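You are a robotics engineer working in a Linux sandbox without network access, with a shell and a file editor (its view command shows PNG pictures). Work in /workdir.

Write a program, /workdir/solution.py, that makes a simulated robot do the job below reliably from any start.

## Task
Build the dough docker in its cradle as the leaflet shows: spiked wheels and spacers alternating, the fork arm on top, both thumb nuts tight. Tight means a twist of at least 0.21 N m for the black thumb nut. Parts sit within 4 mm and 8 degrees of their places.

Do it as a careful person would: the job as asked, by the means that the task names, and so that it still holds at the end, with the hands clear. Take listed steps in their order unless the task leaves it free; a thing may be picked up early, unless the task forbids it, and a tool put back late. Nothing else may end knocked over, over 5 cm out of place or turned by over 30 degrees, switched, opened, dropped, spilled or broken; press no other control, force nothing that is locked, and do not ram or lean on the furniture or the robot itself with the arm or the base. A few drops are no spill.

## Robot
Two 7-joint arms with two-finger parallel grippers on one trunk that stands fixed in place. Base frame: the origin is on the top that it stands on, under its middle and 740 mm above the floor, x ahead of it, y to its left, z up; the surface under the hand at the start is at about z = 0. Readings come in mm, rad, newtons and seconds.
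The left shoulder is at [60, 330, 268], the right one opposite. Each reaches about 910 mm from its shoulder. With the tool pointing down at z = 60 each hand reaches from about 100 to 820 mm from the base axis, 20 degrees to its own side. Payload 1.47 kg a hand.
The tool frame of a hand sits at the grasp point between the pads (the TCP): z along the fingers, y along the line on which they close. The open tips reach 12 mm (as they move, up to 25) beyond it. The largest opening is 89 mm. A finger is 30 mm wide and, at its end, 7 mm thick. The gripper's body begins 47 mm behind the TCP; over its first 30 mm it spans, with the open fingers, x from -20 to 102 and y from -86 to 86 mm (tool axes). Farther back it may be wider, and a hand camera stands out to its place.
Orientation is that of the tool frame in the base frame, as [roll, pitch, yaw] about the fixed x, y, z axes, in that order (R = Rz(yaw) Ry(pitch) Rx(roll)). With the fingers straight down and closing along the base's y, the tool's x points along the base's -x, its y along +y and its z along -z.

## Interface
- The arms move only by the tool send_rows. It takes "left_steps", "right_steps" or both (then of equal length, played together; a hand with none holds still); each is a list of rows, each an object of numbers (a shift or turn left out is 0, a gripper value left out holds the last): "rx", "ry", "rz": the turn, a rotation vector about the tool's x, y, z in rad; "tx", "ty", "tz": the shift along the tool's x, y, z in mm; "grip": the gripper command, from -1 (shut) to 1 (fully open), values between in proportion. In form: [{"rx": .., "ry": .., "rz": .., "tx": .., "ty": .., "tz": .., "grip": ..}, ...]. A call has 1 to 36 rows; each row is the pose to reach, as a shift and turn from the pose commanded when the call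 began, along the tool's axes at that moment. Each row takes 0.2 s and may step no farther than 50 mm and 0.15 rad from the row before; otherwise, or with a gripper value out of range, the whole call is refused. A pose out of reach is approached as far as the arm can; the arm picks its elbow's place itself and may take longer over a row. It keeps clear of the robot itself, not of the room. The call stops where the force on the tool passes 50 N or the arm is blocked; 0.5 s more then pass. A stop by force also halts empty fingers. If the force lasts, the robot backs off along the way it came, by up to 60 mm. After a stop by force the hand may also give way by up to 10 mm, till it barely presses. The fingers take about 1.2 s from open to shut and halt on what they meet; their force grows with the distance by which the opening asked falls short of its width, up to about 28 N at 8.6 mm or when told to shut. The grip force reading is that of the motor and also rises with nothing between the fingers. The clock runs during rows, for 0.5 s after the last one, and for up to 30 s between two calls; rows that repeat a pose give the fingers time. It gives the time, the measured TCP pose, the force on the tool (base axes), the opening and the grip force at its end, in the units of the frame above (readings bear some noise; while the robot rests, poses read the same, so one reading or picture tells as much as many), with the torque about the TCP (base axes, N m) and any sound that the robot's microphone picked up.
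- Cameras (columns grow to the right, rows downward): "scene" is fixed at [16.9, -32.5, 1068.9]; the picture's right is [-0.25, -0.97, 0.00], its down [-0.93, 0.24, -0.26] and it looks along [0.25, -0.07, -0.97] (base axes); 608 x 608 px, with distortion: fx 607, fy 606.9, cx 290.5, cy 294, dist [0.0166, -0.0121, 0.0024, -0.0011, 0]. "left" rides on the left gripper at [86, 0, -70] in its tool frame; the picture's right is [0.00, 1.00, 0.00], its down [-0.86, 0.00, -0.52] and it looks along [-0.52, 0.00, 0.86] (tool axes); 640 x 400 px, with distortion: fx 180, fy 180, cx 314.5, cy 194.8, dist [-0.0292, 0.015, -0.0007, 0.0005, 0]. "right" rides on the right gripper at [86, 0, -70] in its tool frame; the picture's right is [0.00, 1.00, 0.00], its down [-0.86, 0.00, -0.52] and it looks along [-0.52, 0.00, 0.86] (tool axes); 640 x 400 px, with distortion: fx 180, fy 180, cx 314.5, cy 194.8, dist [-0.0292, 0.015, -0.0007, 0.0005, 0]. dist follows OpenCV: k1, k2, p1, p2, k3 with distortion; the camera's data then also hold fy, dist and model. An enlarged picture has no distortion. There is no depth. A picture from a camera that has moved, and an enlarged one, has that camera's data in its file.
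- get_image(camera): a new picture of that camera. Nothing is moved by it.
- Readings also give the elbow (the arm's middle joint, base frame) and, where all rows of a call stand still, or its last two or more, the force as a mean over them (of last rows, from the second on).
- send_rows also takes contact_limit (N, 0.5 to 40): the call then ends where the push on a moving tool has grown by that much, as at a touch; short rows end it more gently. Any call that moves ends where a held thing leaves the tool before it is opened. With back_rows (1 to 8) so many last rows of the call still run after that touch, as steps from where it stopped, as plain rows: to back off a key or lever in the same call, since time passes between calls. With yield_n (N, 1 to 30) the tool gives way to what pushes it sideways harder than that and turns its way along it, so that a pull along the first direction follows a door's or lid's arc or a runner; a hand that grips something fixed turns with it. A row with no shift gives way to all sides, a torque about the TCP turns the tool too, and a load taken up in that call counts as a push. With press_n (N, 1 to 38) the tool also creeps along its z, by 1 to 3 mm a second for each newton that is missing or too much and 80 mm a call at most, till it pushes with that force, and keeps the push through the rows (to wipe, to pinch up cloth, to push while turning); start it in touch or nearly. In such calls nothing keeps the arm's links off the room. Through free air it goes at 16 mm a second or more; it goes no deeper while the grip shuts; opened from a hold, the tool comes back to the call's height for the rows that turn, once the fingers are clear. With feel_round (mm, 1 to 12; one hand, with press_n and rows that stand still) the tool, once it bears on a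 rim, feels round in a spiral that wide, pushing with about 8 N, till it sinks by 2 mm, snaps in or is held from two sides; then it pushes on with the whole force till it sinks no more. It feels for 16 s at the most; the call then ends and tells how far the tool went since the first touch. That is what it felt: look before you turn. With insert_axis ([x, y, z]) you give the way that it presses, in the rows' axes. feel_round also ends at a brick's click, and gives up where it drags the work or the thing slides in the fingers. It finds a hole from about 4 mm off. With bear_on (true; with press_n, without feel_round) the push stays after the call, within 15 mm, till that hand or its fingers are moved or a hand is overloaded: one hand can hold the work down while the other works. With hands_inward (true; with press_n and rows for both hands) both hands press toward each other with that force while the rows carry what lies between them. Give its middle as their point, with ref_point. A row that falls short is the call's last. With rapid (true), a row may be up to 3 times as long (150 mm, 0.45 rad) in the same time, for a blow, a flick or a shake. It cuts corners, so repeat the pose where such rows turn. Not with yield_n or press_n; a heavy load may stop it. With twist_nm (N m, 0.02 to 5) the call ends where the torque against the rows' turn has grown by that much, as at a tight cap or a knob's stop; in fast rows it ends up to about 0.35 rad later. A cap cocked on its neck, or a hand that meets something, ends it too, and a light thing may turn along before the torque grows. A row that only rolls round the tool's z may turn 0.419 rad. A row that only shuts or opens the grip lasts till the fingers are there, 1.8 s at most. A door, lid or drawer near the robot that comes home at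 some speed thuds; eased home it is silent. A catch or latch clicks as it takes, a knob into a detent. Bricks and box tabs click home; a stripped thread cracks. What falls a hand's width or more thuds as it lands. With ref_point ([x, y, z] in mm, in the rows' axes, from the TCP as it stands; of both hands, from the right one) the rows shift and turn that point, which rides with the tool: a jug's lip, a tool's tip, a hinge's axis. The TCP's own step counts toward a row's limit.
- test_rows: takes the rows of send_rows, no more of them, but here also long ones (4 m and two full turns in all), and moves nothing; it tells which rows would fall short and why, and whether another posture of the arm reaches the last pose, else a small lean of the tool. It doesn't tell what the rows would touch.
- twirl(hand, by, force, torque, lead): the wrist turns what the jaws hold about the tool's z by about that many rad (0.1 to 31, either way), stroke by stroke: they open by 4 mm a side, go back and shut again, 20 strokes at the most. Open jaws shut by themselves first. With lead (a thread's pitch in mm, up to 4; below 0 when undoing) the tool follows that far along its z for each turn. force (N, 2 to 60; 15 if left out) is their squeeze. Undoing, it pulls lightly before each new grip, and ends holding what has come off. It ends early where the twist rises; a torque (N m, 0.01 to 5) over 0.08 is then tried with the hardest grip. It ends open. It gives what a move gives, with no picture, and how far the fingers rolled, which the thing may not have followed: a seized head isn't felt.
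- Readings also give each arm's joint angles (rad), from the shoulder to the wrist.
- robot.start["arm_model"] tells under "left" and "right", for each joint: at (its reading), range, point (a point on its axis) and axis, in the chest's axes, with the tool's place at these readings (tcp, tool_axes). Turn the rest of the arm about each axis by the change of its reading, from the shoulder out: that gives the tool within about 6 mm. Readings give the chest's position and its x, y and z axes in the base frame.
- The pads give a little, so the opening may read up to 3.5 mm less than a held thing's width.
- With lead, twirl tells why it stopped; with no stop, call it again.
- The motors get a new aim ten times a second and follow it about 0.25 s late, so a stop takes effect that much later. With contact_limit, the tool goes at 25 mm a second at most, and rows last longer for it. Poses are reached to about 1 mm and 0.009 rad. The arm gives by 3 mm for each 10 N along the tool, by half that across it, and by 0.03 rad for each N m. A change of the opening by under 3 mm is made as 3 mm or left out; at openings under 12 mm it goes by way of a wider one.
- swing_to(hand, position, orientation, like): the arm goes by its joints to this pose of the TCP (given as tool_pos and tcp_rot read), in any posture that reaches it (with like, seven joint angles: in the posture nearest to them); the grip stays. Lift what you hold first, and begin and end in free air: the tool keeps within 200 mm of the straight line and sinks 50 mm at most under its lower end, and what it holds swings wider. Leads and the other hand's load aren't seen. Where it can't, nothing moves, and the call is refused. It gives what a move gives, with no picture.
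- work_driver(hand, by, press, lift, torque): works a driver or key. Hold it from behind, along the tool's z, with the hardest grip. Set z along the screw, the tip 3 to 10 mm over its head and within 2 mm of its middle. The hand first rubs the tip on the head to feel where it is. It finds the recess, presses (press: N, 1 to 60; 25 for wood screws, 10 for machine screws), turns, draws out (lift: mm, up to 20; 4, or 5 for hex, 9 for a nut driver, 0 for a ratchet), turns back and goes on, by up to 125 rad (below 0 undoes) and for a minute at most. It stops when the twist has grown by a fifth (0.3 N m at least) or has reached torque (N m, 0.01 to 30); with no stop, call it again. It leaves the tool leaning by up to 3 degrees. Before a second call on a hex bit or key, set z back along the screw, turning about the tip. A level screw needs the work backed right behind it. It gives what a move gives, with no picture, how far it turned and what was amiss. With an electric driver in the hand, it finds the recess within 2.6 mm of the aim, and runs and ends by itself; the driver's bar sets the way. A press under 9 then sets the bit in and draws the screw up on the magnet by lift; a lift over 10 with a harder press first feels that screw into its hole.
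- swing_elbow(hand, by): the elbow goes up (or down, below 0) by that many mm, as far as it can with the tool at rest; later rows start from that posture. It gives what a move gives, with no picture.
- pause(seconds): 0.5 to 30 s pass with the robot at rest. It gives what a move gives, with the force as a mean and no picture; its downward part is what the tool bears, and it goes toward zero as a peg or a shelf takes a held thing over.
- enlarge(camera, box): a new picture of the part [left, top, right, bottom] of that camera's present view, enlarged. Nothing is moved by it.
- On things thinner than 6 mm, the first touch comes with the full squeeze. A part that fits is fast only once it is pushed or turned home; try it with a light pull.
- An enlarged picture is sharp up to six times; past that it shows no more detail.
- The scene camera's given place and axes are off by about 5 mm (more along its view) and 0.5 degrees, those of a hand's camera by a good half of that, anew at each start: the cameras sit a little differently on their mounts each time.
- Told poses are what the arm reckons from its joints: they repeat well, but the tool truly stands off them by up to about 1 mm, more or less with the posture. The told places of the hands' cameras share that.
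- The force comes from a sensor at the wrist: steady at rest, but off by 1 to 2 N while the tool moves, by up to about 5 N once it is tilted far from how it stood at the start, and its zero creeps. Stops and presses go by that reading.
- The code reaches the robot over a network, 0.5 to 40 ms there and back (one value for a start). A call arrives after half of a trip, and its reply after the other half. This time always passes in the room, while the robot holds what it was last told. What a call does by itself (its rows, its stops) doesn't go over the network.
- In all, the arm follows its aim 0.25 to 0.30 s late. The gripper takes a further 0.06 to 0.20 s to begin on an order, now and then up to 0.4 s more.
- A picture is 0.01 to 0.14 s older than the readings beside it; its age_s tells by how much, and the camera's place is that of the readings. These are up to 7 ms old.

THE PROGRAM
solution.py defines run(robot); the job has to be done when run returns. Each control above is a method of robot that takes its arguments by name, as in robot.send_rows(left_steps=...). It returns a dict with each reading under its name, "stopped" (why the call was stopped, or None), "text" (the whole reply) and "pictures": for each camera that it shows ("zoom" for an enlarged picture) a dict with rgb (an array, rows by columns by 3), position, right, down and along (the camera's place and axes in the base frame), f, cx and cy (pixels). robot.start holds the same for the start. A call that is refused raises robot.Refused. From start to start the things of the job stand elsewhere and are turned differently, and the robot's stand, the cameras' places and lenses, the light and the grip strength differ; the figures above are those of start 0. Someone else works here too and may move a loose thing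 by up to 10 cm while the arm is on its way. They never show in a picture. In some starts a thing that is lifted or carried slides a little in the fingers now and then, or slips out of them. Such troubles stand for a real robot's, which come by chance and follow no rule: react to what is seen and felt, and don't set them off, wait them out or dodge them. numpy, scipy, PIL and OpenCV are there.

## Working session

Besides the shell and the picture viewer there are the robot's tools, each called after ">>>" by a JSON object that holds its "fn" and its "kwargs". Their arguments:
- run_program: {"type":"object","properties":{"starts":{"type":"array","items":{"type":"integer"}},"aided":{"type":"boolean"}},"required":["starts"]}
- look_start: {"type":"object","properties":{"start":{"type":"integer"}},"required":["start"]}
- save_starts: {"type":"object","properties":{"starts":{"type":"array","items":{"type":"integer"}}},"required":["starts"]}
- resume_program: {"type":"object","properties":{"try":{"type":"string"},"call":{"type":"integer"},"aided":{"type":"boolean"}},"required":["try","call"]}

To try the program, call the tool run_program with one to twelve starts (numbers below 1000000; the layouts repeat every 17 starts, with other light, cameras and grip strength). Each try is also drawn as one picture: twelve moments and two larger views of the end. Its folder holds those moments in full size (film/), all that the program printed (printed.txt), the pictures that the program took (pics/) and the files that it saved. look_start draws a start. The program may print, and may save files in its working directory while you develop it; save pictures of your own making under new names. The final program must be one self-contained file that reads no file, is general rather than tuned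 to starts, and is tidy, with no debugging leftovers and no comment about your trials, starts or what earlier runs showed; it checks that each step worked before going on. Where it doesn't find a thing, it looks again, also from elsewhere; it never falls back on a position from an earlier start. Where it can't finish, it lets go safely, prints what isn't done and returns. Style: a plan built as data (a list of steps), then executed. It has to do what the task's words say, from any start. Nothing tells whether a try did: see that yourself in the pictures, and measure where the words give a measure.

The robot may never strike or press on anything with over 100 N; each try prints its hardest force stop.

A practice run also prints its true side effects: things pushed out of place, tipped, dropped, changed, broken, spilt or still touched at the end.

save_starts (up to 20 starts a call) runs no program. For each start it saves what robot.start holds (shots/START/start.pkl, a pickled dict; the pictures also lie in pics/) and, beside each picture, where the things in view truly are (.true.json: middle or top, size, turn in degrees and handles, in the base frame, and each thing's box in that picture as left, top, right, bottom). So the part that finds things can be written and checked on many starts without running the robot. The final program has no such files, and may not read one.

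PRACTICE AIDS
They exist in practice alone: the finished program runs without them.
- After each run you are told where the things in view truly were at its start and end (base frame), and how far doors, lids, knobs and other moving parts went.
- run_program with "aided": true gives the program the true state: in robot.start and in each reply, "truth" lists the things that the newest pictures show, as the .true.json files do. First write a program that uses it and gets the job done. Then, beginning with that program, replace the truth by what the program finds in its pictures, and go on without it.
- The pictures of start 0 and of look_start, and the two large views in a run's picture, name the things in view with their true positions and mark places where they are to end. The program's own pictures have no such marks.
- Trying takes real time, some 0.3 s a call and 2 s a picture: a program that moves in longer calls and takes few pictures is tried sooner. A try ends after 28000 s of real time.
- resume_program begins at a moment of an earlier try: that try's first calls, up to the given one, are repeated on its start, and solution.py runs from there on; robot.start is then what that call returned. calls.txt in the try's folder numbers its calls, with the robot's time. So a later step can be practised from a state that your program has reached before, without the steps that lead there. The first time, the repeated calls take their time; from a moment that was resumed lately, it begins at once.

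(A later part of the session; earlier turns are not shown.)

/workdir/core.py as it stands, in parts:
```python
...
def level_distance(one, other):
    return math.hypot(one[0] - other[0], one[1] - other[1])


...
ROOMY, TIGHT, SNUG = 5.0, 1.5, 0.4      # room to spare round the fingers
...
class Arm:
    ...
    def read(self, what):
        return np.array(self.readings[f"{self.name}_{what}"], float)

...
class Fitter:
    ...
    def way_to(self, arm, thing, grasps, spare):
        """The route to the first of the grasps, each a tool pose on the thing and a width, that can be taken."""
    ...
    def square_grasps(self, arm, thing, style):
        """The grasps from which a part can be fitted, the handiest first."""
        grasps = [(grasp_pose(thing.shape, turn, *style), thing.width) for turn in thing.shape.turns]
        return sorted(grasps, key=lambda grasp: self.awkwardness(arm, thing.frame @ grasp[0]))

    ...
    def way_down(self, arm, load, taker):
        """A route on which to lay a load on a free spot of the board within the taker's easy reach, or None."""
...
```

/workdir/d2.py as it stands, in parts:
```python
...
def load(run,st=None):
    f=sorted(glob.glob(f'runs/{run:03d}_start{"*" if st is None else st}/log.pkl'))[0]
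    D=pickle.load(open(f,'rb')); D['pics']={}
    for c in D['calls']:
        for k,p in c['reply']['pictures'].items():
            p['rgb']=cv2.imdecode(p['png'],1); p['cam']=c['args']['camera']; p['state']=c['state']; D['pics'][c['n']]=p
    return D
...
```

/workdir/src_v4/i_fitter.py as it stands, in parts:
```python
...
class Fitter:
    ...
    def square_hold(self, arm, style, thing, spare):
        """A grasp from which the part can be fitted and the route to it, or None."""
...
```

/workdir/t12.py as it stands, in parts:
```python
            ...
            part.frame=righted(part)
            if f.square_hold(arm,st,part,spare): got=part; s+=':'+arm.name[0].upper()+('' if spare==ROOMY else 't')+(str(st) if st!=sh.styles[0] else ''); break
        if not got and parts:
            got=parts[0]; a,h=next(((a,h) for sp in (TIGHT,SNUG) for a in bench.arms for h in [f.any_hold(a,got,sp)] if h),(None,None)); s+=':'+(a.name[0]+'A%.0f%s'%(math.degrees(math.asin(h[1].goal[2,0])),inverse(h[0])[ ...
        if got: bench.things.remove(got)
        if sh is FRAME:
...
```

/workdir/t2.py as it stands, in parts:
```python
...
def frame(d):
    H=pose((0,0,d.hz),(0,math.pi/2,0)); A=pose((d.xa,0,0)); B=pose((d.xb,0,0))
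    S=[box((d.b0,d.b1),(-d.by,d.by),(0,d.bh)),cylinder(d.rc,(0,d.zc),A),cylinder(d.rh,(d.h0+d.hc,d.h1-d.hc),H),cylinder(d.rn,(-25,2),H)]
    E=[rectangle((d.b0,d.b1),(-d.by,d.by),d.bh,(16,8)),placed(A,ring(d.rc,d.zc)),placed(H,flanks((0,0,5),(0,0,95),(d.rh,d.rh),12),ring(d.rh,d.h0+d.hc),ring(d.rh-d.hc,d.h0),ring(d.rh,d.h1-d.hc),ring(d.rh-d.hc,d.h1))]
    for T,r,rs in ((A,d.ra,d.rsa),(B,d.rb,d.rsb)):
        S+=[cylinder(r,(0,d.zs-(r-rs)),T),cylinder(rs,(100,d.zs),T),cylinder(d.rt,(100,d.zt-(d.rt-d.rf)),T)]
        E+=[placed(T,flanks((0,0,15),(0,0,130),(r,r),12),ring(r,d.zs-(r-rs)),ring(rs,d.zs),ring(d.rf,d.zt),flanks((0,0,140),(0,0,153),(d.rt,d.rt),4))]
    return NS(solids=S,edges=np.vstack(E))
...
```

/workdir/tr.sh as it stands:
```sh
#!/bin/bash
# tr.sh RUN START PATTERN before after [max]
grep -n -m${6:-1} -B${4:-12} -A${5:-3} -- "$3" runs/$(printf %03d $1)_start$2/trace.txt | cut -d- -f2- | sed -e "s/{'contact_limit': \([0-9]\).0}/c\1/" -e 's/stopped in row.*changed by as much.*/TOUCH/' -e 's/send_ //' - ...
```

```bash
cd /workdir && python3 - <<'E'
s=open('t12.py').read()
s=s.replace("if f.square_hold(arm,st,part,spare):","if f.way_to(arm,part,f.square_grasps(arm,part,st),spare):")
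a=s.index("            got=parts[0]; a,h="); b=s.index("        if got: bench.things.remove")
s=s[:a]+'''            got=parts[0]; a,h,g=next(((a,h,g) for g,sp in ((f.leaning_grasps,TIGHT),(f.leaning_grasps,SNUG),(f.rough_grasps,SNUG)) for a in sorted(bench.arms,key=lambda a:level_distance(a.kinematics.shoulder,got.position)) for h in [f.way_to(a,got,g(a,got,sp),sp)] if h),(None,None,None)); s+=':'+(a.name[0]+g.__name__[0].upper()+'%.0f%s'%(math.degrees(math.asin(h.goal[2,0])),h.load.frame[:3,3].round(1))+('' if f.way_down(a,h.load,takers[0][0]) else 'NOLAY') if h else 'NOHOLD')
'''+s[b:]
open('t12.py','w').write(s)
E
export OMP_NUM_THREADS=1; (python3 t12.py 0 14 > o1.txt 2>&1 &) ; python3 t12.py 9 1 > o2.txt 2>&1; sleep 15; cat o1.txt o2.txt
```

```text
0 park [np.float64(-0.7), np.float64(-0.7)] cradle [ 301. -226.   24.] 37 {'thumb nut': 2}
    lr:R | r:R | lr:R | r:R | lr:R | r:R | lr:R | r:R | lr:rL-15[10.5  0.  22.4] | r:R | lr:rR-30[ 7.5  4.  33.9] | r:R | lr:rL-15[10.5 -0.  22.4] | r:R | r:R | lr | lr 82s
9 park [np.float64(-0.7), np.float64(-0.7)] cradle [251. -10.  24.] 2 {'thumb nut': 2}
    lr:R | lr:R | lr:R | lr:R | lr:R | lr:L | lr:R | lr:R | lr:rL-15[10.5 -0.  22.4] | lr:R | lr:rL45[-12.    0.   24.4] | lr:R | lr:rL-30[12.   0.  22.9] | lr:R | lr:R | lr | lr 54s
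1 park [np.float64(-0.7), np.float64(-0.7)] cradle [ 517. -243.   22.] 176 {'thumb nut': 2}
    lr:R | r:R | r:R | r:R | r:R | r:R | r:R | r:R | r:R | r:R | r:rL-30[12.   0.  22.9] | r:R | r:rL-15[10.5  0.  22.4] | r:R | r:R | r | r 42s
```

>>> {"fn": "run_program", "kwargs": {"starts": [34,43,35,44,41,45,49,50]}}

```text
start 34: the program ran to its end; ended at 1338 s after 601 calls; force stops 0; side effects: none; picture: runs/026_start34/film.png
truly, at the start (base frame, mm): docker cradle middle [329.0, -205.0, 56.0], turned 37.0 degrees; docker frame middle [420.0, -465.0, 95.0], turned -90.0 degrees; spiked wheel middle [405.0, 20.0, 31.0], turned -90.0 degrees; spacer middle [300.0, -370.0, 19.0], turned -90.0 degrees; spiked wheel middle [405.0, 108.0, 31.0], turned -90.0 degrees; spacer middle [272.0, -408.0, 19.0], turned 89.0 degrees; spiked wheel middle [405.0, 196.0, 31.0], turned -90.0 degrees; spacer middle [287.0, -549.0, 19.0], turned 31.0 degrees; spiked wheel middle [315.0, 20.0, 31.0], turned -90.0 degrees; spacer middle [213.0, -510.0, 19.0], turned -136.0 degrees; spiked wheel middle [315.0, 108.0, 31.0], turned -90.0 degrees; spacer middle [138.0, -402.0, 12.0], turned 156.0 degrees; spiked wheel middle [315.0, 196.0, 31.0], turned -90.0 degrees; spiked wheel middle [225.0, 20.0, 31.0], turned -90.0 degrees; fork arm middle [361.0, -460.0, 29.0], turned -90.0 degrees; black thumb nut middle [171.0, 242.0, 23.0], turned 172.0 degrees
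truly, at the end (base frame, mm): docker cradle middle [329.0, -205.0, 56.0], turned 37.0 degrees; docker frame middle [345.0, -194.0, 100.0], turned 36.0 degrees; spiked wheel middle [277.0, -244.0, 58.0], turned -144.0 degrees; spacer middle [277.0, -244.0, 48.0], turned -84.0 degrees; spiked wheel middle [277.0, -244.0, 114.0], turned -144.0 degrees; spiked wheel middle [405.0, 196.0, 31.0], turned -90.0 degrees; spiked wheel middle [277.0, -244.0, 39.0], turned -144.0 degrees; spiked wheel middle [276.0, -244.0, 95.0], turned -144.0 degrees; spacer middle [117.0, -405.0, 5.0], turned -112.0 degrees; spiked wheel middle [276.0, -244.0, 133.0], turned -174.0 degrees; spiked wheel middle [277.0, -244.0, 77.0], turned -174.0 degrees; fork arm middle [361.0, -460.0, 29.0], turned -90.0 degrees; black thumb nut middle [171.0, 242.0, 23.0], turned 172.0 degrees; black thumb nut middle [215.0, 107.0, 23.0], turned -66.0 degrees; checked napkin middle [298.0, 502.0, 21.0], its own corners [[406.0, 560.0, 1.0], [346.0, 423.0, 1.0], [324.0, 463.0, 29.0], [163.0, 610.0, 1.0]], 27% lying open; frame rack middle [392.0, -452.0, 46.0], turned -90.0 degrees
Trouble with the spacer 6 on the axle: the fingers shut to 0 mm, which is not the spacer.
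Trouble with the spacer 6 on the axle: the fingers shut to 0 mm, which is not the spacer.
Trouble with the spacer 6 on the axle: neither hand can get hold of the spacer.
Trouble with the spacer 6 on the axle: neither hand can get hold of the spacer.
Trouble with the spacer 6 on the axle: neither hand can get hold of the spacer.
Trouble with the spacer 6 on the axle: neither hand can get hold of the spacer.
Trouble with the spacer 6 on the axle: neither hand can get hold of the spacer.
Trouble with the spacer 6 on the axle: neither hand can get hold of the spacer.
Trouble with the spacer 6 on the axle: neither hand can get hold of the spacer.
Trouble with the spacer 6 on the axle: neither hand can get hold of the spacer.
Trouble with the spacer 6 on the axle: neither hand can get hold of the spacer.
Trouble with the spacer 6 on the axle: neither hand can get hold of the spacer.
Not done: spacer 6 on the axle; spiked wheel 7 on the axle; fork arm on the studs; thumb nut tight on the axle; thumb nut tight on the post.

start 43: the program ran to its end; ended at 1584 s after 660 calls; force stops 0; side effects: none; picture: runs/026_start43/film.png
truly, at the start (base frame, mm): docker cradle middle [286.0, -9.0, 56.0], turned 2.0 degrees; docker frame middle [420.0, -365.0, 95.0], turned -90.0 degrees; spiked wheel middle [405.0, 120.0, 31.0], turned -90.0 degrees; spacer middle [423.0, -138.0, 19.0], turned 60.0 degrees; spiked wheel middle [405.0, 208.0, 31.0], turned -90.0 degrees; spacer middle [275.0, -348.0, 19.0], turned 163.0 degrees; spiked wheel middle [405.0, 296.0, 31.0], turned -90.0 degrees; spacer middle [293.0, -402.0, 19.0], turned -4.0 degrees; spiked wheel middle [315.0, 120.0, 31.0], turned -90.0 degrees; spacer middle [156.0, -285.0, 19.0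], turned 139.0 degrees; spiked wheel middle [315.0, 208.0, 31.0], turned -90.0 degrees; spacer middle [195.0, -336.0, 19.0], turned -113.0 degrees; spiked wheel middle [315.0, 296.0, 31.0], turned -90.0 degrees; spacer middle [257.0, -473.0, 19.0], turned 4.0 degrees; spiked wheel middle [225.0, 120.0, 31.0], turned -90.0 degrees; fork arm middle [361.0, -360.0, 29.0], turned -90.0 degrees
truly, at the end (base frame, mm): docker cradle middle [286.0, -8.0, 56.0], turned 2.0 degrees; docker frame middle [306.0, -8.0, 100.0], turned 3.0 degrees; spiked wheel middle [221.0, -12.0, 77.0], turned -87.0 degrees; spacer middle [221.0, -12.0, 48.0], turned 78.0 degrees; spiked wheel middle [221.0, -12.0, 114.0], turned -87.0 degrees; spacer middle [221.0, -12.0, 124.0], turned -147.0 degrees; spiked wheel middle [221.0, -12.0, 152.0], turned -116.0 degrees; spiked wheel middle [221.0, -11.0, 39.0], turned -117.0 degrees; spacer middle [221.0, -12.0, 105.0], turned 20.0 degrees; spiked wheel middle [221.0, -12.0, 95.0], turned -117.0 degrees; spacer middle [221.0, -12.0, 142.0], turned -64.0 degrees; spiked wheel middle [221.0, -11.0, 133.0], turned -87.0 degrees; spacer middle [221.0, -12.0, 86.0], turned 83.0 degrees; spiked wheel middle [221.0, -12.0, 58.0], turned -117.0 degrees; fork arm middle [251.0, -10.0, 163.0], turned 3.0 degrees; black thumb nut middle [221.0, -12.0, 175.0], turned 121.0 degrees
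Trouble with the spacer 4 on the axle: the fingers shut to 0 mm, which is not the spacer.
The dough docker is built.

start 35: the program ran to its end; ended at 1731 s after 682 calls; force stops 0; side effects: none; picture: runs/026_start35/film.png
truly, at the start (base frame, mm): docker cradle middle [482.0, -241.0, 54.0], turned 176.0 degrees; docker frame middle [470.0, -465.0, 95.0], turned -90.0 degrees; spiked wheel middle [455.0, 20.0, 31.0], turned -90.0 degrees; spacer middle [324.0, -375.0, 19.0], turned -18.0 degrees; spiked wheel middle [455.0, 108.0, 31.0], turned -90.0 degrees; spacer middle [350.0, -432.0, 19.0], turned -90.0 degrees; spiked wheel middle [455.0, 196.0, 31.0], turned -90.0 degrees; spacer middle [380.0, -589.0, 19.0], turned 57.0 degrees; spiked wheel middle [365.0, 20.0, 31.0], turned -90.0 degrees; spacer middle [258.0, -556.0, 19.0], turned -68.0 degrees; spiked wheel middle [365.0, 108.0, 31.0], turned -90.0 degrees; spacer middle [180.0, -331.0, 5.0], turned 135.0 degrees; spiked wheel middle [365.0, 196.0, 31.0], turned -90.0 degrees; spacer middle [201.0, -474.0, 19.0], turned -96.0 degrees; spiked wheel middle [275.0, 20.0, 31.0], turned -90.0 degrees; fork arm middle [411.0, -460.0, 29.0], turned -90.0 degrees
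truly, at the end (base frame, mm): docker cradle middle [482.0, -241.0, 54.0], turned 176.0 degrees; docker frame middle [462.0, -240.0, 99.0], turned 177.0 degrees; spiked wheel middle [546.0, -245.0, 36.0], turned -2.0 degrees; spacer middle [547.0, -245.0, 46.0], turned 127.0 degrees; spiked wheel middle [547.0, -245.0, 93.0], turned -3.0 degrees; spacer middle [547.0, -245.0, 65.0], turned 55.0 degrees; spiked wheel middle [548.0, -245.0, 130.0], turned -3.0 degrees; spacer middle [548.0, -245.0, 83.0], turned -123.0 degrees; spiked wheel middle [546.0, -245.0, 55.0], turned -7.0 degrees; spacer middle [548.0, -245.0, 102.0], turned 110.0 degrees; spiked wheel middle [548.0, -245.0, 112.0], turned -3.0 degrees; spacer middle [548.0, -245.0, 121.0], turned -108.0 degrees; spiked wheel middle [548.0, -245.0, 149.0], turned -3.0 degrees; spacer middle [548.0, -245.0, 140.0], turned 67.0 degrees; spiked wheel middle [547.0, -245.0, 74.0], turned -5.0 degrees; fork arm middle [519.0, -243.0, 161.0], turned 176.0 degrees
Trouble with the thumb nut tight on the post: the thumb nut is no longer where it was.
The dough docker is built.

start 44: the program ran to its end; ended at 1492 s after 602 calls; force stops 0; side effects: none; picture: runs/026_start44/film.png
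truly, at the start (base frame, mm): docker cradle middle [351.0, -125.0, 56.0], turned 133.0 degrees; docker frame middle [470.0, -415.0, 95.0], turned -90.0 degrees; spiked wheel middle [455.0, 70.0, 31.0], turned -90.0 degrees; spacer middle [350.0, -320.0, 19.0], turned -90.0 degrees; spiked wheel middle [455.0, 158.0, 31.0], turned -90.0 degrees; spacer middle [355.0, -411.0, 19.0], turned 151.0 degrees; spiked wheel middle [455.0, 246.0, 31.0], turned -90.0 degrees; spacer middle [353.0, -495.0, 19.0], turned -111.0 degrees; spiked wheel middle [365.0, 70.0, 31.0], turned -90.0 degrees; spacer middle [257.0, -384.0, 19.0], turned -113.0 degrees; spiked wheel middle [365.0, 158.0, 31.0], turned -90.0 degrees; spacer middle [182.0, -339.0, 12.0], turned -97.0 degrees; spiked wheel middle [365.0, 246.0, 31.0], turned -90.0 degrees; spacer middle [274.0, -477.0, 19.0], turned -24.0 degrees; spiked wheel middle [275.0, 70.0, 31.0], turned -90.0 degrees; fork arm middle [411.0, -410.0, 29.0], turned -90.0 degrees
truly, at the end (base frame, mm): docker cradle middle [351.0, -125.0, 56.0], turned 133.0 degrees; docker frame middle [337.0, -111.0, 100.0], turned 133.0 degrees; spiked wheel middle [395.0, -173.0, 77.0], turned -44.0 degrees; spacer middle [396.0, -173.0, 48.0], turned 1.0 degrees; spiked wheel middle [396.0, -173.0, 114.0], turned -46.0 degrees; spacer middle [395.0, -173.0, 67.0], turned -108.0 degrees; spiked wheel middle [396.0, -173.0, 152.0], turned 103.0 degrees; spiked wheel middle [396.0, -173.0, 39.0], turned -46.0 degrees; spiked wheel middle [395.0, -173.0, 95.0], turned -46.0 degrees; spiked wheel middle [395.0, -173.0, 133.0], turned -77.0 degrees; spiked wheel middle [395.0, -173.0, 58.0], turned -76.0 degrees; fork arm middle [376.0, -151.0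, 163.0], turned 133.0 degrees; black thumb nut middle [396.0, -173.0, 175.0], turned -126.0 degrees; black thumb nut middle [354.0, -129.0, 175.0], turned -110.0 degrees; checked napkin middle [348.0, 552.0, 21.0], its own corners [[456.0, 610.0, 1.0], [396.0, 473.0, 1.0], [374.0, 513.0, 29.0], [213.0, 660.0, 1.0]], 27% lying open; frame rack middle [442.0, -403.0, 46.0], turned -90.0 degrees
The dough docker is built.

start 41: the program ran to its end; ended at 1383 s after 565 calls; force stops 0; side effects: none; picture: runs/026_start41/film.png
truly, at the start (base frame, mm): docker cradle middle [419.0, -220.0, 56.0], turned 19.0 degrees; docker frame middle [470.0, -465.0, 95.0], turned -90.0 degrees; spiked wheel middle [455.0, 20.0, 31.0], turned -90.0 degrees; spacer middle [350.0, -370.0, 19.0], turned -90.0 degrees; spiked wheel middle [455.0, 108.0, 31.0], turned -90.0 degrees; spacer middle [350.0, -432.0, 19.0], turned -90.0 degrees; spiked wheel middle [455.0, 196.0, 31.0], turned -90.0 degrees; spacer middle [339.0, -546.0, 19.0], turned 26.0 degrees; spiked wheel middle [365.0, 20.0, 31.0], turned -90.0 degrees; spacer middle [239.0, -537.0, 19.0], turned 44.0 degrees; spiked wheel middle [365.0, 108.0, 31.0], turned -90.0 degrees; spacer middle [290.0, -470.0, 19.0], turned -148.0 degrees; spiked wheel middle [365.0, 196.0, 31.0], turned -90.0 degrees; spacer middle [217.0, -478.0, 19.0], turned -166.0 degrees; spiked wheel middle [275.0, 20.0, 31.0], turned -90.0 degrees; fork arm middle [411.0, -460.0, 29.0], turned -90.0 degrees
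truly, at the end (base frame, mm): docker cradle middle [419.0, -220.0, 56.0], turned 19.0 degrees; docker frame middle [437.0, -214.0, 100.0], turned 20.0 degrees; spiked wheel middle [358.0, -243.0, 39.0], turned -159.0 degrees; spacer middle [358.0, -243.0, 48.0], turned -99.0 degrees; spiked wheel middle [358.0, -243.0, 95.0], turned -160.0 degrees; spacer middle [358.0, -243.0, 67.0], turned -99.0 degrees; spiked wheel middle [357.0, -243.0, 133.0], turned -158.0 degrees; spacer middle [358.0, -243.0, 105.0], turned 50.0 degrees; spiked wheel middle [358.0, -243.0, 58.0], turned -159.0 degrees; spacer middle [357.0, -243.0, 124.0], turned 64.0 degrees; spiked wheel middle [358.0, -243.0, 114.0], turned -159.0 degrees; spacer middle [357.0, -243.0, 86.0], turned -143.0 degrees; spiked wheel middle [357.0, -243.0, 152.0], turned 172.0 degrees; spacer middle [357.0, -243.0, 142.0], turned -158.0 degrees; spiked wheel middle [358.0, -243.0, 77.0], turned -159.0 degrees; fork arm middle [386.0, -233.0, 163.0], turned 20.0 degrees
The dough docker is built.

start 45: the program ran to its end; ended at 435 s after 215 calls; force stops 0; side effects: docker frame is still touched; picture: runs/026_start45/film.png
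truly, at the start (base frame, mm): docker cradle middle [330.0, -84.0, 56.0], turned 9.0 degrees; docker frame middle [420.0, -365.0, 95.0], turned -90.0 degrees; spiked wheel middle [405.0, 120.0, 31.0], turned -90.0 degrees; spacer middle [415.0, -206.0, 19.0], turned -163.0 degrees; spiked wheel middle [405.0, 208.0, 31.0], turned -90.0 degrees; spacer middle [303.0, -410.0, 19.0], turned 140.0 degrees; spiked wheel middle [405.0, 296.0, 31.0], turned -90.0 degrees; spacer middle [288.0, -487.0, 19.0], turned 44.0 degrees; spiked wheel middle [315.0, 120.0, 31.0], turned -90.0 degrees; spiked wheel middle [315.0, 208.0, 31.0], turned -90.0 degrees; spacer middle [188.0, -387.0, 19.0], turned 134.0 degrees; spiked wheel middle [315.0, 296.0, 31.0], turned -90.0 degrees; spacer middle [230.0, -464.0, 19.0], turned -115.0 degrees; spiked wheel middle [225.0, 120.0, 31.0], turned -90.0 degrees; fork arm middle [361.0, -360.0, 29.0], turned -90.0 degrees; black thumb nut middle [206.0, 246.0, 23.0], turned -147.0 degrees
truly, at the end (base frame, mm): docker cradle middle [330.0, -84.0, 56.0], turned 9.0 degrees; docker frame middle [423.0, -349.0, 96.0], turned -90.0 degrees; spiked wheel middle [405.0, 120.0, 31.0], turned -90.0 degrees; spacer middle [415.0, -206.0, 19.0], turned -162.0 degrees; spiked wheel middle [405.0, 208.0, 31.0], turned -90.0 degrees; spacer middle [303.0, -410.0, 19.0], turned 140.0 degrees; spiked wheel middle [405.0, 296.0, 31.0], turned -90.0 degrees; spacer middle [288.0, -487.0, 19.0], turned 44.0 degrees; spiked wheel middle [315.0, 120.0, 31.0], turned -90.0 degrees; spacer middle [170.0, -274.0, 19.0], turned 104.0 degrees; spiked wheel middle [315.0, 208.0, 31.0], turned -90.0 degrees; spacer middle [188.0, -387.0, 19.0], turned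 134.0 degrees; spiked wheel middle [315.0, 296.0, 31.0], turned -90.0 degrees; spacer middle [230.0, -464.0, 19.0], turned -115.0 degrees; spiked wheel middle [225.0, 120.0, 31.0], turned -90.0 degrees; fork arm middle [361.0, -360.0, 29.0], turned -90.0 degrees
Trouble with the frame in the cradle: the frame cannot be made out in the fingers.
Trouble with the frame in the cradle: the frame cannot be made out in the fingers.
Trouble with the frame in the cradle: the frame cannot be made out in the fingers.
Trouble with the frame in the cradle: the frame cannot be made out in the fingers.
Trouble with the frame in the cradle: the right hand met something on its way.
Trouble with the frame in the cradle: the frame cannot be made out in the fingers.
Trouble with the frame in the cradle: the frame cannot be made out in the fingers.
Trouble with the frame in the cradle: the frame cannot be made out in the fingers.
Trouble with the frame in the cradle: the frame cannot be made out in the fingers.
Trouble with the frame in the cradle: the right hand met something on its way.
Trouble with the frame in the cradle: the right hand met something on its way.
Trouble with the frame in the cradle: the right hand fell short of its aim.
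Trouble in withdrawing: the right hand met something on its way down.
Not done: frame in the cradle; spiked wheel 1 on the axle; spacer 1 on the axle; spiked wheel 2 on the axle; spacer 2 on the axle; spiked wheel 3 on the axle; spacer 3 on the axle; spiked wheel 4 on the axle; spacer 4 on the axle; spiked wheel 5 on the axle; spacer 5 on the axle; spiked wheel 6 on the axle; spacer 6 on the axle; spiked wheel 7 on the axle; fork arm on the studs; thumb nut tight on the axle; thumb nut tight on the post.

start 49: the program ran to its end; ended at 1711 s after 714 calls; force stops 0; side effects: none; picture: runs/026_start49/film.png
truly, at the start (base frame, mm): docker cradle middle [424.0, -171.0, 56.0], turned 23.0 degrees; docker frame middle [470.0, -415.0, 95.0], turned -90.0 degrees; spiked wheel middle [455.0, 70.0, 31.0], turned -90.0 degrees; spacer middle [330.0, -40.0, 19.0], turned -94.0 degrees; spiked wheel middle [455.0, 158.0, 31.0], turned -90.0 degrees; spacer middle [350.0, -382.0, 19.0], turned -90.0 degrees; spiked wheel middle [455.0, 246.0, 31.0], turned -90.0 degrees; spacer middle [345.0, -485.0, 19.0], turned 125.0 degrees; spiked wheel middle [365.0, 70.0, 31.0], turned -90.0 degrees; spacer middle [230.0, -432.0, 19.0], turned 31.0 degrees; spiked wheel middle [365.0, 158.0, 31.0], turned -90.0 degrees; spacer middle [269.0, -500.0, 19.0], turned 156.0 degrees; spiked wheel middle [365.0, 246.0, 31.0], turned -90.0 degrees; spacer middle [288.0, -444.0, 19.0], turned -90.0 degrees; spiked wheel middle [275.0, 70.0, 31.0], turned -90.0 degrees; fork arm middle [411.0, -410.0, 29.0], turned -90.0 degrees
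truly, at the end (base frame, mm): docker cradle middle [424.0, -171.0, 56.0], turned 23.0 degrees; docker frame middle [442.0, -163.0, 100.0], turned 23.0 degrees; spiked wheel middle [364.0, -197.0, 39.0], turned -66.0 degrees; spacer middle [364.0, -197.0, 48.0], turned -60.0 degrees; spiked wheel middle [364.0, -197.0, 95.0], turned -66.0 degrees; spacer middle [363.0, -197.0, 67.0], turned -7.0 degrees; spiked wheel middle [364.0, -197.0, 133.0], turned -95.0 degrees; spacer middle [364.0, -197.0, 105.0], turned -134.0 degrees; spiked wheel middle [363.0, -197.0, 58.0], turned -67.0 degrees; spacer middle [364.0, -197.0, 142.0], turned 54.0 degrees; spiked wheel middle [364.0, -197.0, 114.0], turned -66.0 degrees; spacer middle [364.0, -197.0, 124.0], turned 180.0 degrees; spiked wheel middle [364.0, -197.0, 152.0], turned -95.0 degrees; spacer middle [363.0, -197.0, 86.0], turned -3.0 degrees; spiked wheel middle [364.0, -197.0, 77.0], turned -100.0 degrees; fork arm middle [391.0, -185.0, 163.0], turned 23.0 degrees
Trouble with the spacer 3 on the axle: the spacer is no longer where it was.
Trouble with the thumb nut tight on the post: the thumb nut is no longer where it was.
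The dough docker is built.

start 50: the program ran to its end; ended at 3886 s after 1889 calls; force stops 0; side effects: none; picture: runs/026_start50/film.png
truly, at the start (base frame, mm): docker cradle middle [385.0, -260.0, 56.0], turned -4.0 degrees; docker frame middle [470.0, -565.0, 95.0], turned -90.0 degrees; spiked wheel middle [455.0, -80.0, 31.0], turned -90.0 degrees; spacer middle [431.0, -374.0, 19.0], turned 87.0 degrees; spiked wheel middle [455.0, 8.0, 31.0], turned -90.0 degrees; spacer middle [331.0, -528.0, 19.0], turned -180.0 degrees; spiked wheel middle [455.0, 96.0, 31.0], turned -90.0 degrees; spacer middle [349.0, -619.0, 19.0], turned -139.0 degrees; spiked wheel middle [365.0, -80.0, 31.0], turned -90.0 degrees; spacer middle [247.0, -598.0, 19.0], turned 21.0 degrees; spiked wheel middle [365.0, 8.0, 31.0], turned -90.0 degrees; spacer middle [230.0, -452.0, 19.0], turned -125.0 degrees; spiked wheel middle [365.0, 96.0, 31.0], turned -90.0 degrees; spacer middle [288.0, -413.0, 19.0], turned 137.0 degrees; spiked wheel middle [275.0, -80.0, 31.0], turned -90.0 degrees; fork arm middle [411.0, -560.0, 29.0], turned -90.0 degrees
truly, at the end (base frame, mm): docker cradle middle [385.0, -260.0, 56.0], turned -4.0 degrees; docker frame middle [404.0, -262.0, 100.0], turned -4.0 degrees; spiked wheel middle [319.0, -255.0, 58.0], turned -95.0 degrees; spacer middle [319.0, -255.0, 48.0], turned 127.0 degrees; spiked wheel middle [319.0, -255.0, 114.0], turned -94.0 degrees; spiked wheel middle [319.0, -256.0, 152.0], turned -94.0 degrees; spiked wheel middle [319.0, -256.0, 39.0], turned -95.0 degrees; spiked wheel middle [319.0, -256.0, 95.0], turned -95.0 degrees; spiked wheel middle [319.0, -256.0, 133.0], turned -94.0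 degrees; spacer middle [319.0, -256.0, 67.0], turned -166.0 degrees; spiked wheel middle [319.0, -256.0, 77.0], turned -94.0 degrees; fork arm middle [348.0, -258.0, 164.0], turned -6.0 degrees; black thumb nut middle [319.0, -256.0, 175.0], turned -84.0 degrees; black thumb nut middle [254.0, 130.0, 23.0], turned 15.0 degrees; checked napkin middle [348.0, 402.0, 21.0], its own corners [[456.0, 461.0, 1.0], [396.0, 323.0, 1.0], [374.0, 363.0, 29.0], [213.0, 510.0, 1.0]], 27% lying open; frame rack middle [443.0, -552.0, 46.0], turned -90.0 degrees
Trouble with the thumb nut tight on the axle: the right hand met something on its way down.
Trouble with the thumb nut tight on the axle: the nut turns without getting tight.
Trouble with the thumb nut tight on the axle: the frame is no longer where it was.
Trouble with the thumb nut tight on the axle: the frame is not to be seen.
Trouble with the thumb nut tight on the axle: the frame is not to be seen.
Trouble with the thumb nut tight on the axle: the frame is not to be seen.
Trouble with the thumb nut tight on the axle: the frame is not to be seen.
Trouble with the thumb nut tight on the axle: the frame is not to be seen.
Trouble with the thumb nut tight on the axle: the frame is not to be seen.
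Trouble with the thumb nut tight on the axle: the frame is not to be seen.
Trouble with the thumb nut tight on the axle: the frame is not to be seen.
Trouble with the thumb nut tight on the axle: the frame is not to be seen.
Not done: thumb nut tight on the axle; thumb nut tight on the post.
```

```bash
cd /workdir; grep -h TIME runs/026_*/trace.txt; W=210 ./tr.sh 26 45 "PICK" 0 50
```

```text
TIME 1953 {'get_image': 2, 'swing_to': 285, 'enlarge': 126, 'send_rows': 211, 'test_rows': 10} cpu 1152 MB 348 Sat Dec 26 04:09:24 2026
TIME 2318 {'get_image': 3, 'swing_to': 232, 'enlarge': 139, 'send_rows': 465, 'test_rows': 2, 'twirl': 1094} cpu 234 MB 351 Sat Dec 26 04:09:24 2026
TIME 1983 {'get_image': 3, 'swing_to': 123, 'enlarge': 103, 'send_rows': 400, 'test_rows': 2, 'twirl': 1083} cpu 130 MB 344 Sat Dec 26 04:09:09 2026
TIME 1779 {'get_image': 2, 'swing_to': 147, 'enlarge': 111, 'send_rows': 383, 'test_rows': 6, 'twirl': 797} cpu 187 MB 340 Sat Dec 26 04:09:23 2026
TIME 1703 {'get_image': 3, 'swing_to': 150, 'enlarge': 107, 'send_rows': 359, 'test_rows': 3, 'twirl': 777} cpu 164 MB 352 Sat Dec 26 04:09:07 2026
TIME 433 {'get_image': 2, 'swing_to': 82, 'enlarge': 56, 'send_rows': 67} cpu 88 MB 334 Sat Dec 26 04:09:08 2026
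TIME 2137 {'get_image': 3, 'swing_to': 258, 'enlarge': 158, 'send_rows': 359, 'test_rows': 5, 'twirl': 964} cpu 226 MB 350 Sat Dec 26 04:09:18 2026
TIME 4601 {'get_image': 3, 'swing_to': 1561, 'enlarge': 617, 'send_rows': 335, 'test_rows': 11, 'twirl': 1297} cpu 632 MB 462 Sat Dec 26 04:09:09 2026
365.08   18.  ] heading -90 tilt 33 [-36.05   0.    81.44] 27.0
#122 255s swing l  [224.3, 468.9, 388.5] F [-0.3, 0.2, -0.5] w 88.8 0.1
#123 259s swing r  [419.2, -379.7, 259.7] F [0.0, -0.8, 0.3] w 88.8 0.1
#124 260s r  [419.1, -379.7, 259.6] F [0.1, -0.6, 0.2] w 38.9 0.1
#125 enlarge right 
follow frame 0.76 [ 419.6  -364.93   17.98] by [ 0.41  0.15 -0.02] [ 0.08  0.02 -0.03]
#126 265s r c7 [419.4, -379.3, 151.0] F [-0.1, -0.5, -0.1] w 38.9 0.0
#127 enlarge right 
follow frame 0.75 [ 419.61 -364.63   18.  ] by [0.01 0.3  0.02] [-0.02  0.11  0.01]
#128 267s r c7 [419.3, -379.3, 130.5] F [0.1, -0.4, 0.3] w 38.9 0.0
#129 270s r c5 [419.9, -379.2, 105.6] F [0.0, -0.9, 0.4] w 38.9 0.0
#130 271s r  [419.7, -379.4, 105.6] F [-0.6, -1.0, 0.4] w 26.7 27.8
#131 273s r c7 [419.3, -379.4, 130.1] F [0.5, -0.6, -4.3] w 26.7 28.0
#132 274s r  [419.2, -379.0, 257.8] F [0.2, -0.8, -3.9] w 26.7 27.7
#133 277s swing r  [429.1, -24.4, 257.0] F [-0.1, -1.0, -4.2] w 26.7 27.8
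#134 enlarge right 
follow cradle 0.93 [295.73 -90.68  23.04] by [0.18 0.01 0.04] [-0.18  0.    0.12]
#135 278s r  [363.7, -79.8, 258.1] F [0.3, -0.9, -4.1] w 26.7 27.9
#136 284s r c7 [364.3, -79.2, 133.5] F [0.1, -0.7, -3.9] w 26.7 27.9
#137 enlarge right 
follow cradle 0.8 [295.65 -90.56  23.04] by [-0.08  0.12 -0.  ] [-0.   -0.11  0.01]
held 0.38 [-59.72   1.05  71.16] by [-23.58   1.38  -9.99] [  1.21 -17.39  -0.88]
>> Trouble with the frame in the cradle: the frame cannot be made out in the fingers.
#138 286s r c7 [364.7, -79.2, 159.0] F [0.3, -0.8, -4.3] w 26.7 27.6
#139 288s r  [364.5, -79.4, 257.9] F [0.4, -0.6, -4.5] w 26.7 28.3
#140 289s swing r  [429.4, -24.2, 257.8] F [0.0, -1.0, -3.6] w 26.7 27.8
#141 enlarge right 
follow cradle 0.93 [295.68 -90.98  23.09] by [ 0.03 -0.42  0.04] [ 0.06  0.15 -0.03]
#142 290s r  [364.3, -79.3, 257.5] F [0.4, -1.0, -4.2] w 26.7 27.9
#143 296s r c7 [364.0, -79.5, 133.4] F [0.3, -0.8, -4.2] w 26.7 28.1
#144 enlarge right 
follow cradle 0.74 [295.72 -90.24  23.12] by [0.04 0.73 0.03] [ 0.23 -0.3  -0.1 ]
held 0.4 [-36.87  -1.5   66.73] by [ -0.73  -1.17 -14.42] [-0.67 -5.78  0.68]
>> Trouble with the frame in the cradle: the frame cannot be made out in the fingers.
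#145 298s r c7 [364.3, -80.3, 158.8] F [0.4, -0.8, -4.2] w 26.7 27.5
#146 300s r  [364.2, -79.6, 257.4] F [0.2, -1.0, -4.7] w 26.7 28.4
#147 302s swing r  [428.3, -25.2, 257.5] F [0.6, -1.3, -4.3] w 26.7 28.0
#148 enlarge right 
follow cradle 0.93 [295.85 -90.42  23.18] by [ 0.13 -0.18  0.06] [-0.21  0.09  0.19]
#149 304s r  [364.0, -79.5, 257.6] F [0.2, -0.7, -4.3] w 26.7 27.0
#150 310s r c7 [364.3, -79.3, 134.2] F [0.4, -0.6, -4.4] w 26.7 28.0
#151 enlarge right 
follow cradle 0.78 [295.79 -90.27  22.98] by [-0.05  0.15 -0.2 ] [-0.03 -0.09 -0.07]
held 0.36 [-37.28  -0.39  73.05] by [-1.14 -0.06 -8.1 ] [-0.05 -6.04  0.22]
>> Trouble with the frame in the cradle: the frame cannot be made out in the fingers.
#152 312s r c7 [364.4, -78.5, 159.3] F [-0.1, -1.1, -4.7] w 26.7 27.5
#153 313s r  [363.8, -78.7, 258.0] F [0.1, -1.0, -4.3] w 26.7 28.0
#154 315s swing r  [429.0, -24.2, 257.5] F [0.3, -1.0, -4.2] w 26.7 27.7
#155 enlarge right 
follow cradle 0.95 [296.   -90.96  23.04] by [ 0.21 -0.69  0.07] [0.06 0.23 0.03]
#156 316s r  [364.5, -79.2, 257.9] F [0.3, -0.8, -4.2] w 26.7 27.8
```

View /workdir/runs/026_start45/film.png

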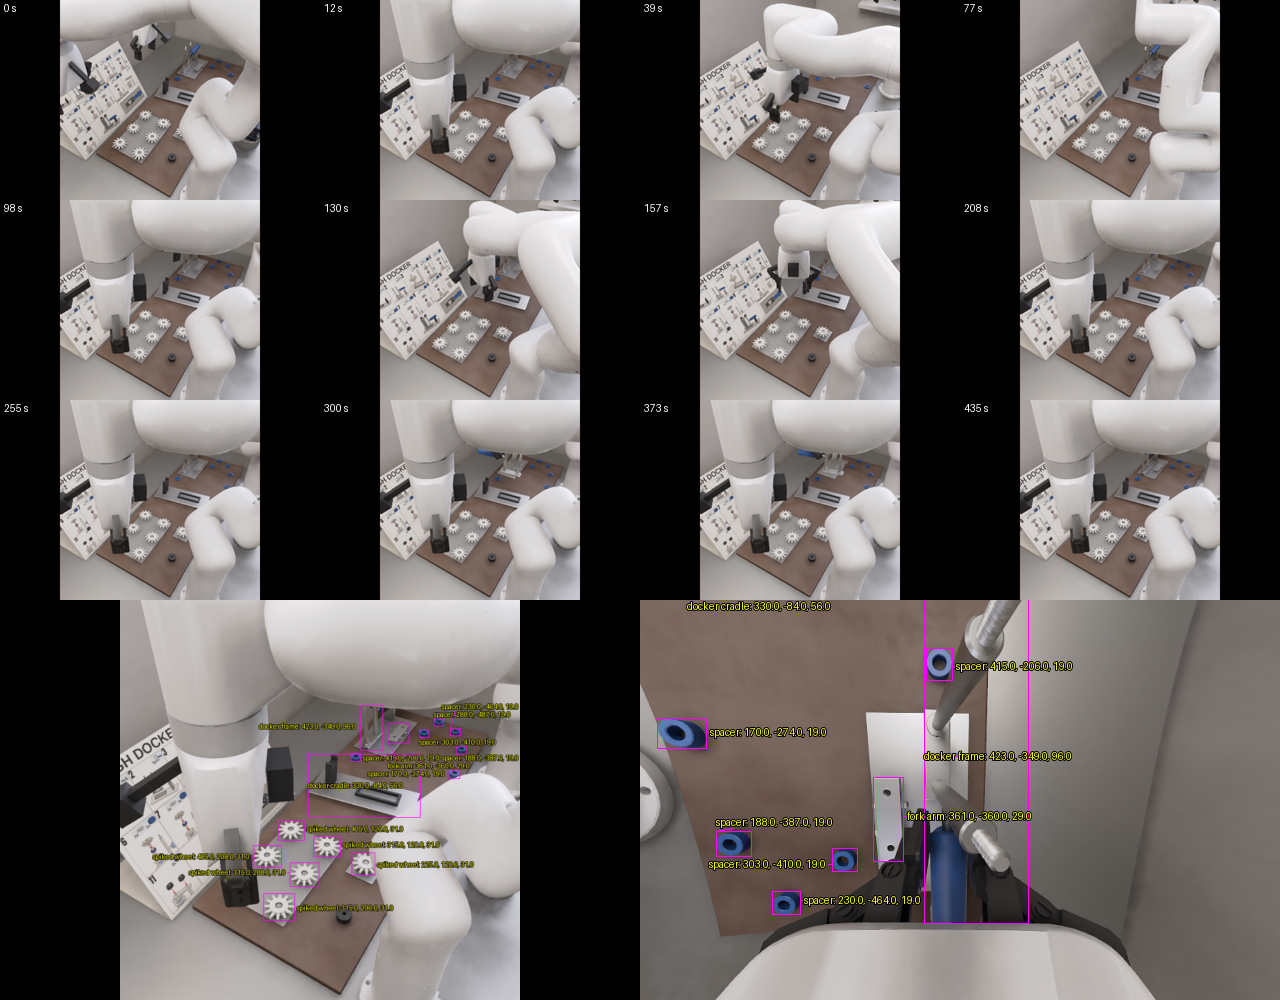

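```bash
cd /workdir && cat sheet.py; python3 sheet.py 26 45 125 127 134 137 144 151; grep -n "held\|>>" runs/026_start45/trace.txt | cut -c1-150; grep -n "#13[0-3] " runs/026_start45/trace.txt; grep -h -A4 -m1 "PICK.*frame" runs/026_start44/trace.txt >/dev/null; for s in 34 43 35 44 41 49 50; do grep -m1 "^held" runs/026_start$s/trace.txt; done
```

```text
import sys
from d2 import *
run=int(sys.argv[1]); st=int(sys.argv[2]); D=load(run,st)
ns=[int(a) for a in sys.argv[3:]] or sorted(D['pics'])
if len(ns)==2 and ns[1]<0: ns=[n for n in sorted(D['pics']) if ns[0]<=n<=-ns[1]]
cols=4 if len(ns)>6 else (3 if len(ns)>4 else 2); w={4:400,3:500,2:640}[cols]; h=w*5//8
ims=[]
for n in ns[:24]:
    im=D['pics'][n]['rgb']; k=min(w/im.shape[1],h/im.shape[0]); ims.append(label(cv2.resize(im,None,fx=k,fy=k,interpolation=cv2.INTER_AREA),n))
tile(ims,'v/a.png',cols)
171:held 0.38 [-59.72   1.05  71.16] by [-23.58   1.38  -9.99] [  1.21 -17.39  -0.88]
172:>> Trouble with the frame in the cradle: the frame cannot be made out in the fingers.
182:held 0.4 [-36.87  -1.5   66.73] by [ -0.73  -1.17 -14.42] [-0.67 -5.78  0.68]
183:>> Trouble with the frame in the cradle: the frame cannot be made out in the fingers.
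193:held 0.36 [-37.28  -0.39  73.05] by [-1.14 -0.06 -8.1 ] [-0.05 -6.04  0.22]
194:>> Trouble with the frame in the cradle: the frame cannot be made out in the fingers.
204:held 0.4 [-36.45  -0.63  66.73] by [ -0.31  -0.3  -14.42] [-0.72 -5.7   0.37]
205:>> Trouble with the frame in the cradle: the frame cannot be made out in the fingers.
215:held 0.4 [-36.56  -0.73  66.34] by [ -0.42  -0.4  -14.81] [-0.45 -5.79  0.14]
217:>> Trouble with the frame in the cradle: the right hand met something on its way.
227:held 0.33 [-36.86   0.25  63.67] by [-0.3   0.99 -2.68] [-0.09 -0.85 -0.38]
228:>> Trouble with the frame in the cradle: the frame cannot be made out in the fingers.
238:held 0.33 [-36.91  -0.45  64.17] by [-0.35  0.28 -2.17] [-0.01 -0.63 -0.19]
239:>> Trouble with the frame in the cradle: the frame cannot be made out in the fingers.
249:held 0.35 [-37.2   -0.51  63.97] by [-0.64  0.22 -2.37] [ 0.07 -0.77 -0.04]
250:>> Trouble with the frame in the cradle: the frame cannot be made out in the fingers.
260:held 0.33 [-36.58  -0.14  63.98] by [-0.02  0.59 -2.37] [ 0.03 -0.79 -0.17]
261:>> Trouble with the frame in the cradle: the frame cannot be made out in the fingers.
271:held 0.4 [-42.25  -3.02  63.36] by [-5.69 -2.28 -2.99] [0.74 4.15 0.57]
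273:>> Trouble with the frame in the cradle: the right hand met something on its way.
283:held 0.44 [-37.45  -4.07  62.11] by [ 4.8  -1.05 -1.25] [ 2.06 13.59  0.45]
285:>> Trouble with the frame in the cradle: the right hand met something on its way.
288:>> Trouble with the frame in the cradle: the right hand fell short of its aim.
293:>> Trouble in withdrawing: the right hand met something on its way down.
294:>> Not done: frame in the cradle; spiked wheel 1 on the axle; spacer 1 on the axle; spiked wheel 2 on the axle; spacer 2 on the axle; spiked wheel
161:#130 271s send_ r  [419.7, -379.4, 105.6] F [-0.6, -1.0, 0.4] M [0.07, 0.03, 0.01] w 26.7 27.8
162:#131 273s send_ r {'contact_limit': 7.0} [419.3, -379.4, 130.1] F [0.5, -0.6, -4.3] M [0.0, 0.07, 0.03] w 26.7 28.0
163:#132 274s send_ r  [419.2, -379.0, 257.8] F [0.2, -0.8, -3.9] M [0.01, 0.04, 0.02] w 26.7 27.7
164:#133 277s swing r  [429.1, -24.4, 257.0] F [-0.1, -1.0, -4.2] M [0.14, -0.04, -0.08] w 26.7 27.8
held 0.89 [-36.31   1.38  82.08] by [-0.25  1.1   0.17] [-0.27 -0.22 -0.31]
held 0.88 [-36.68   0.12  80.44] by [-0.41 -0.12 -0.58] [ 0.17 -0.34  0.24]
held 0.83 [-36.04   0.27  81.11] by [-0.07 -0.09  0.3 ] [ 0.05 -0.37 -0.12]
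held 0.89 [-37.38   0.96  81.24] by [-1.46  0.95 -0.41] [-0.27 -0.31  0.01]
held 0.88 [-35.8   -0.58  81.59] by [ 0.65  0.12 -0.04] [-0.01 -0.06  0.03]
held 0.91 [-36.23   0.18  81.49] by [-0.46  0.17 -0.37] [ 0.02 -0.   -0.03]
held 0.9 [-35.6   -0.82  81.37] by [ 0.36 -1.24 -0.34] [ 0.26 -0.04  0.11]
```

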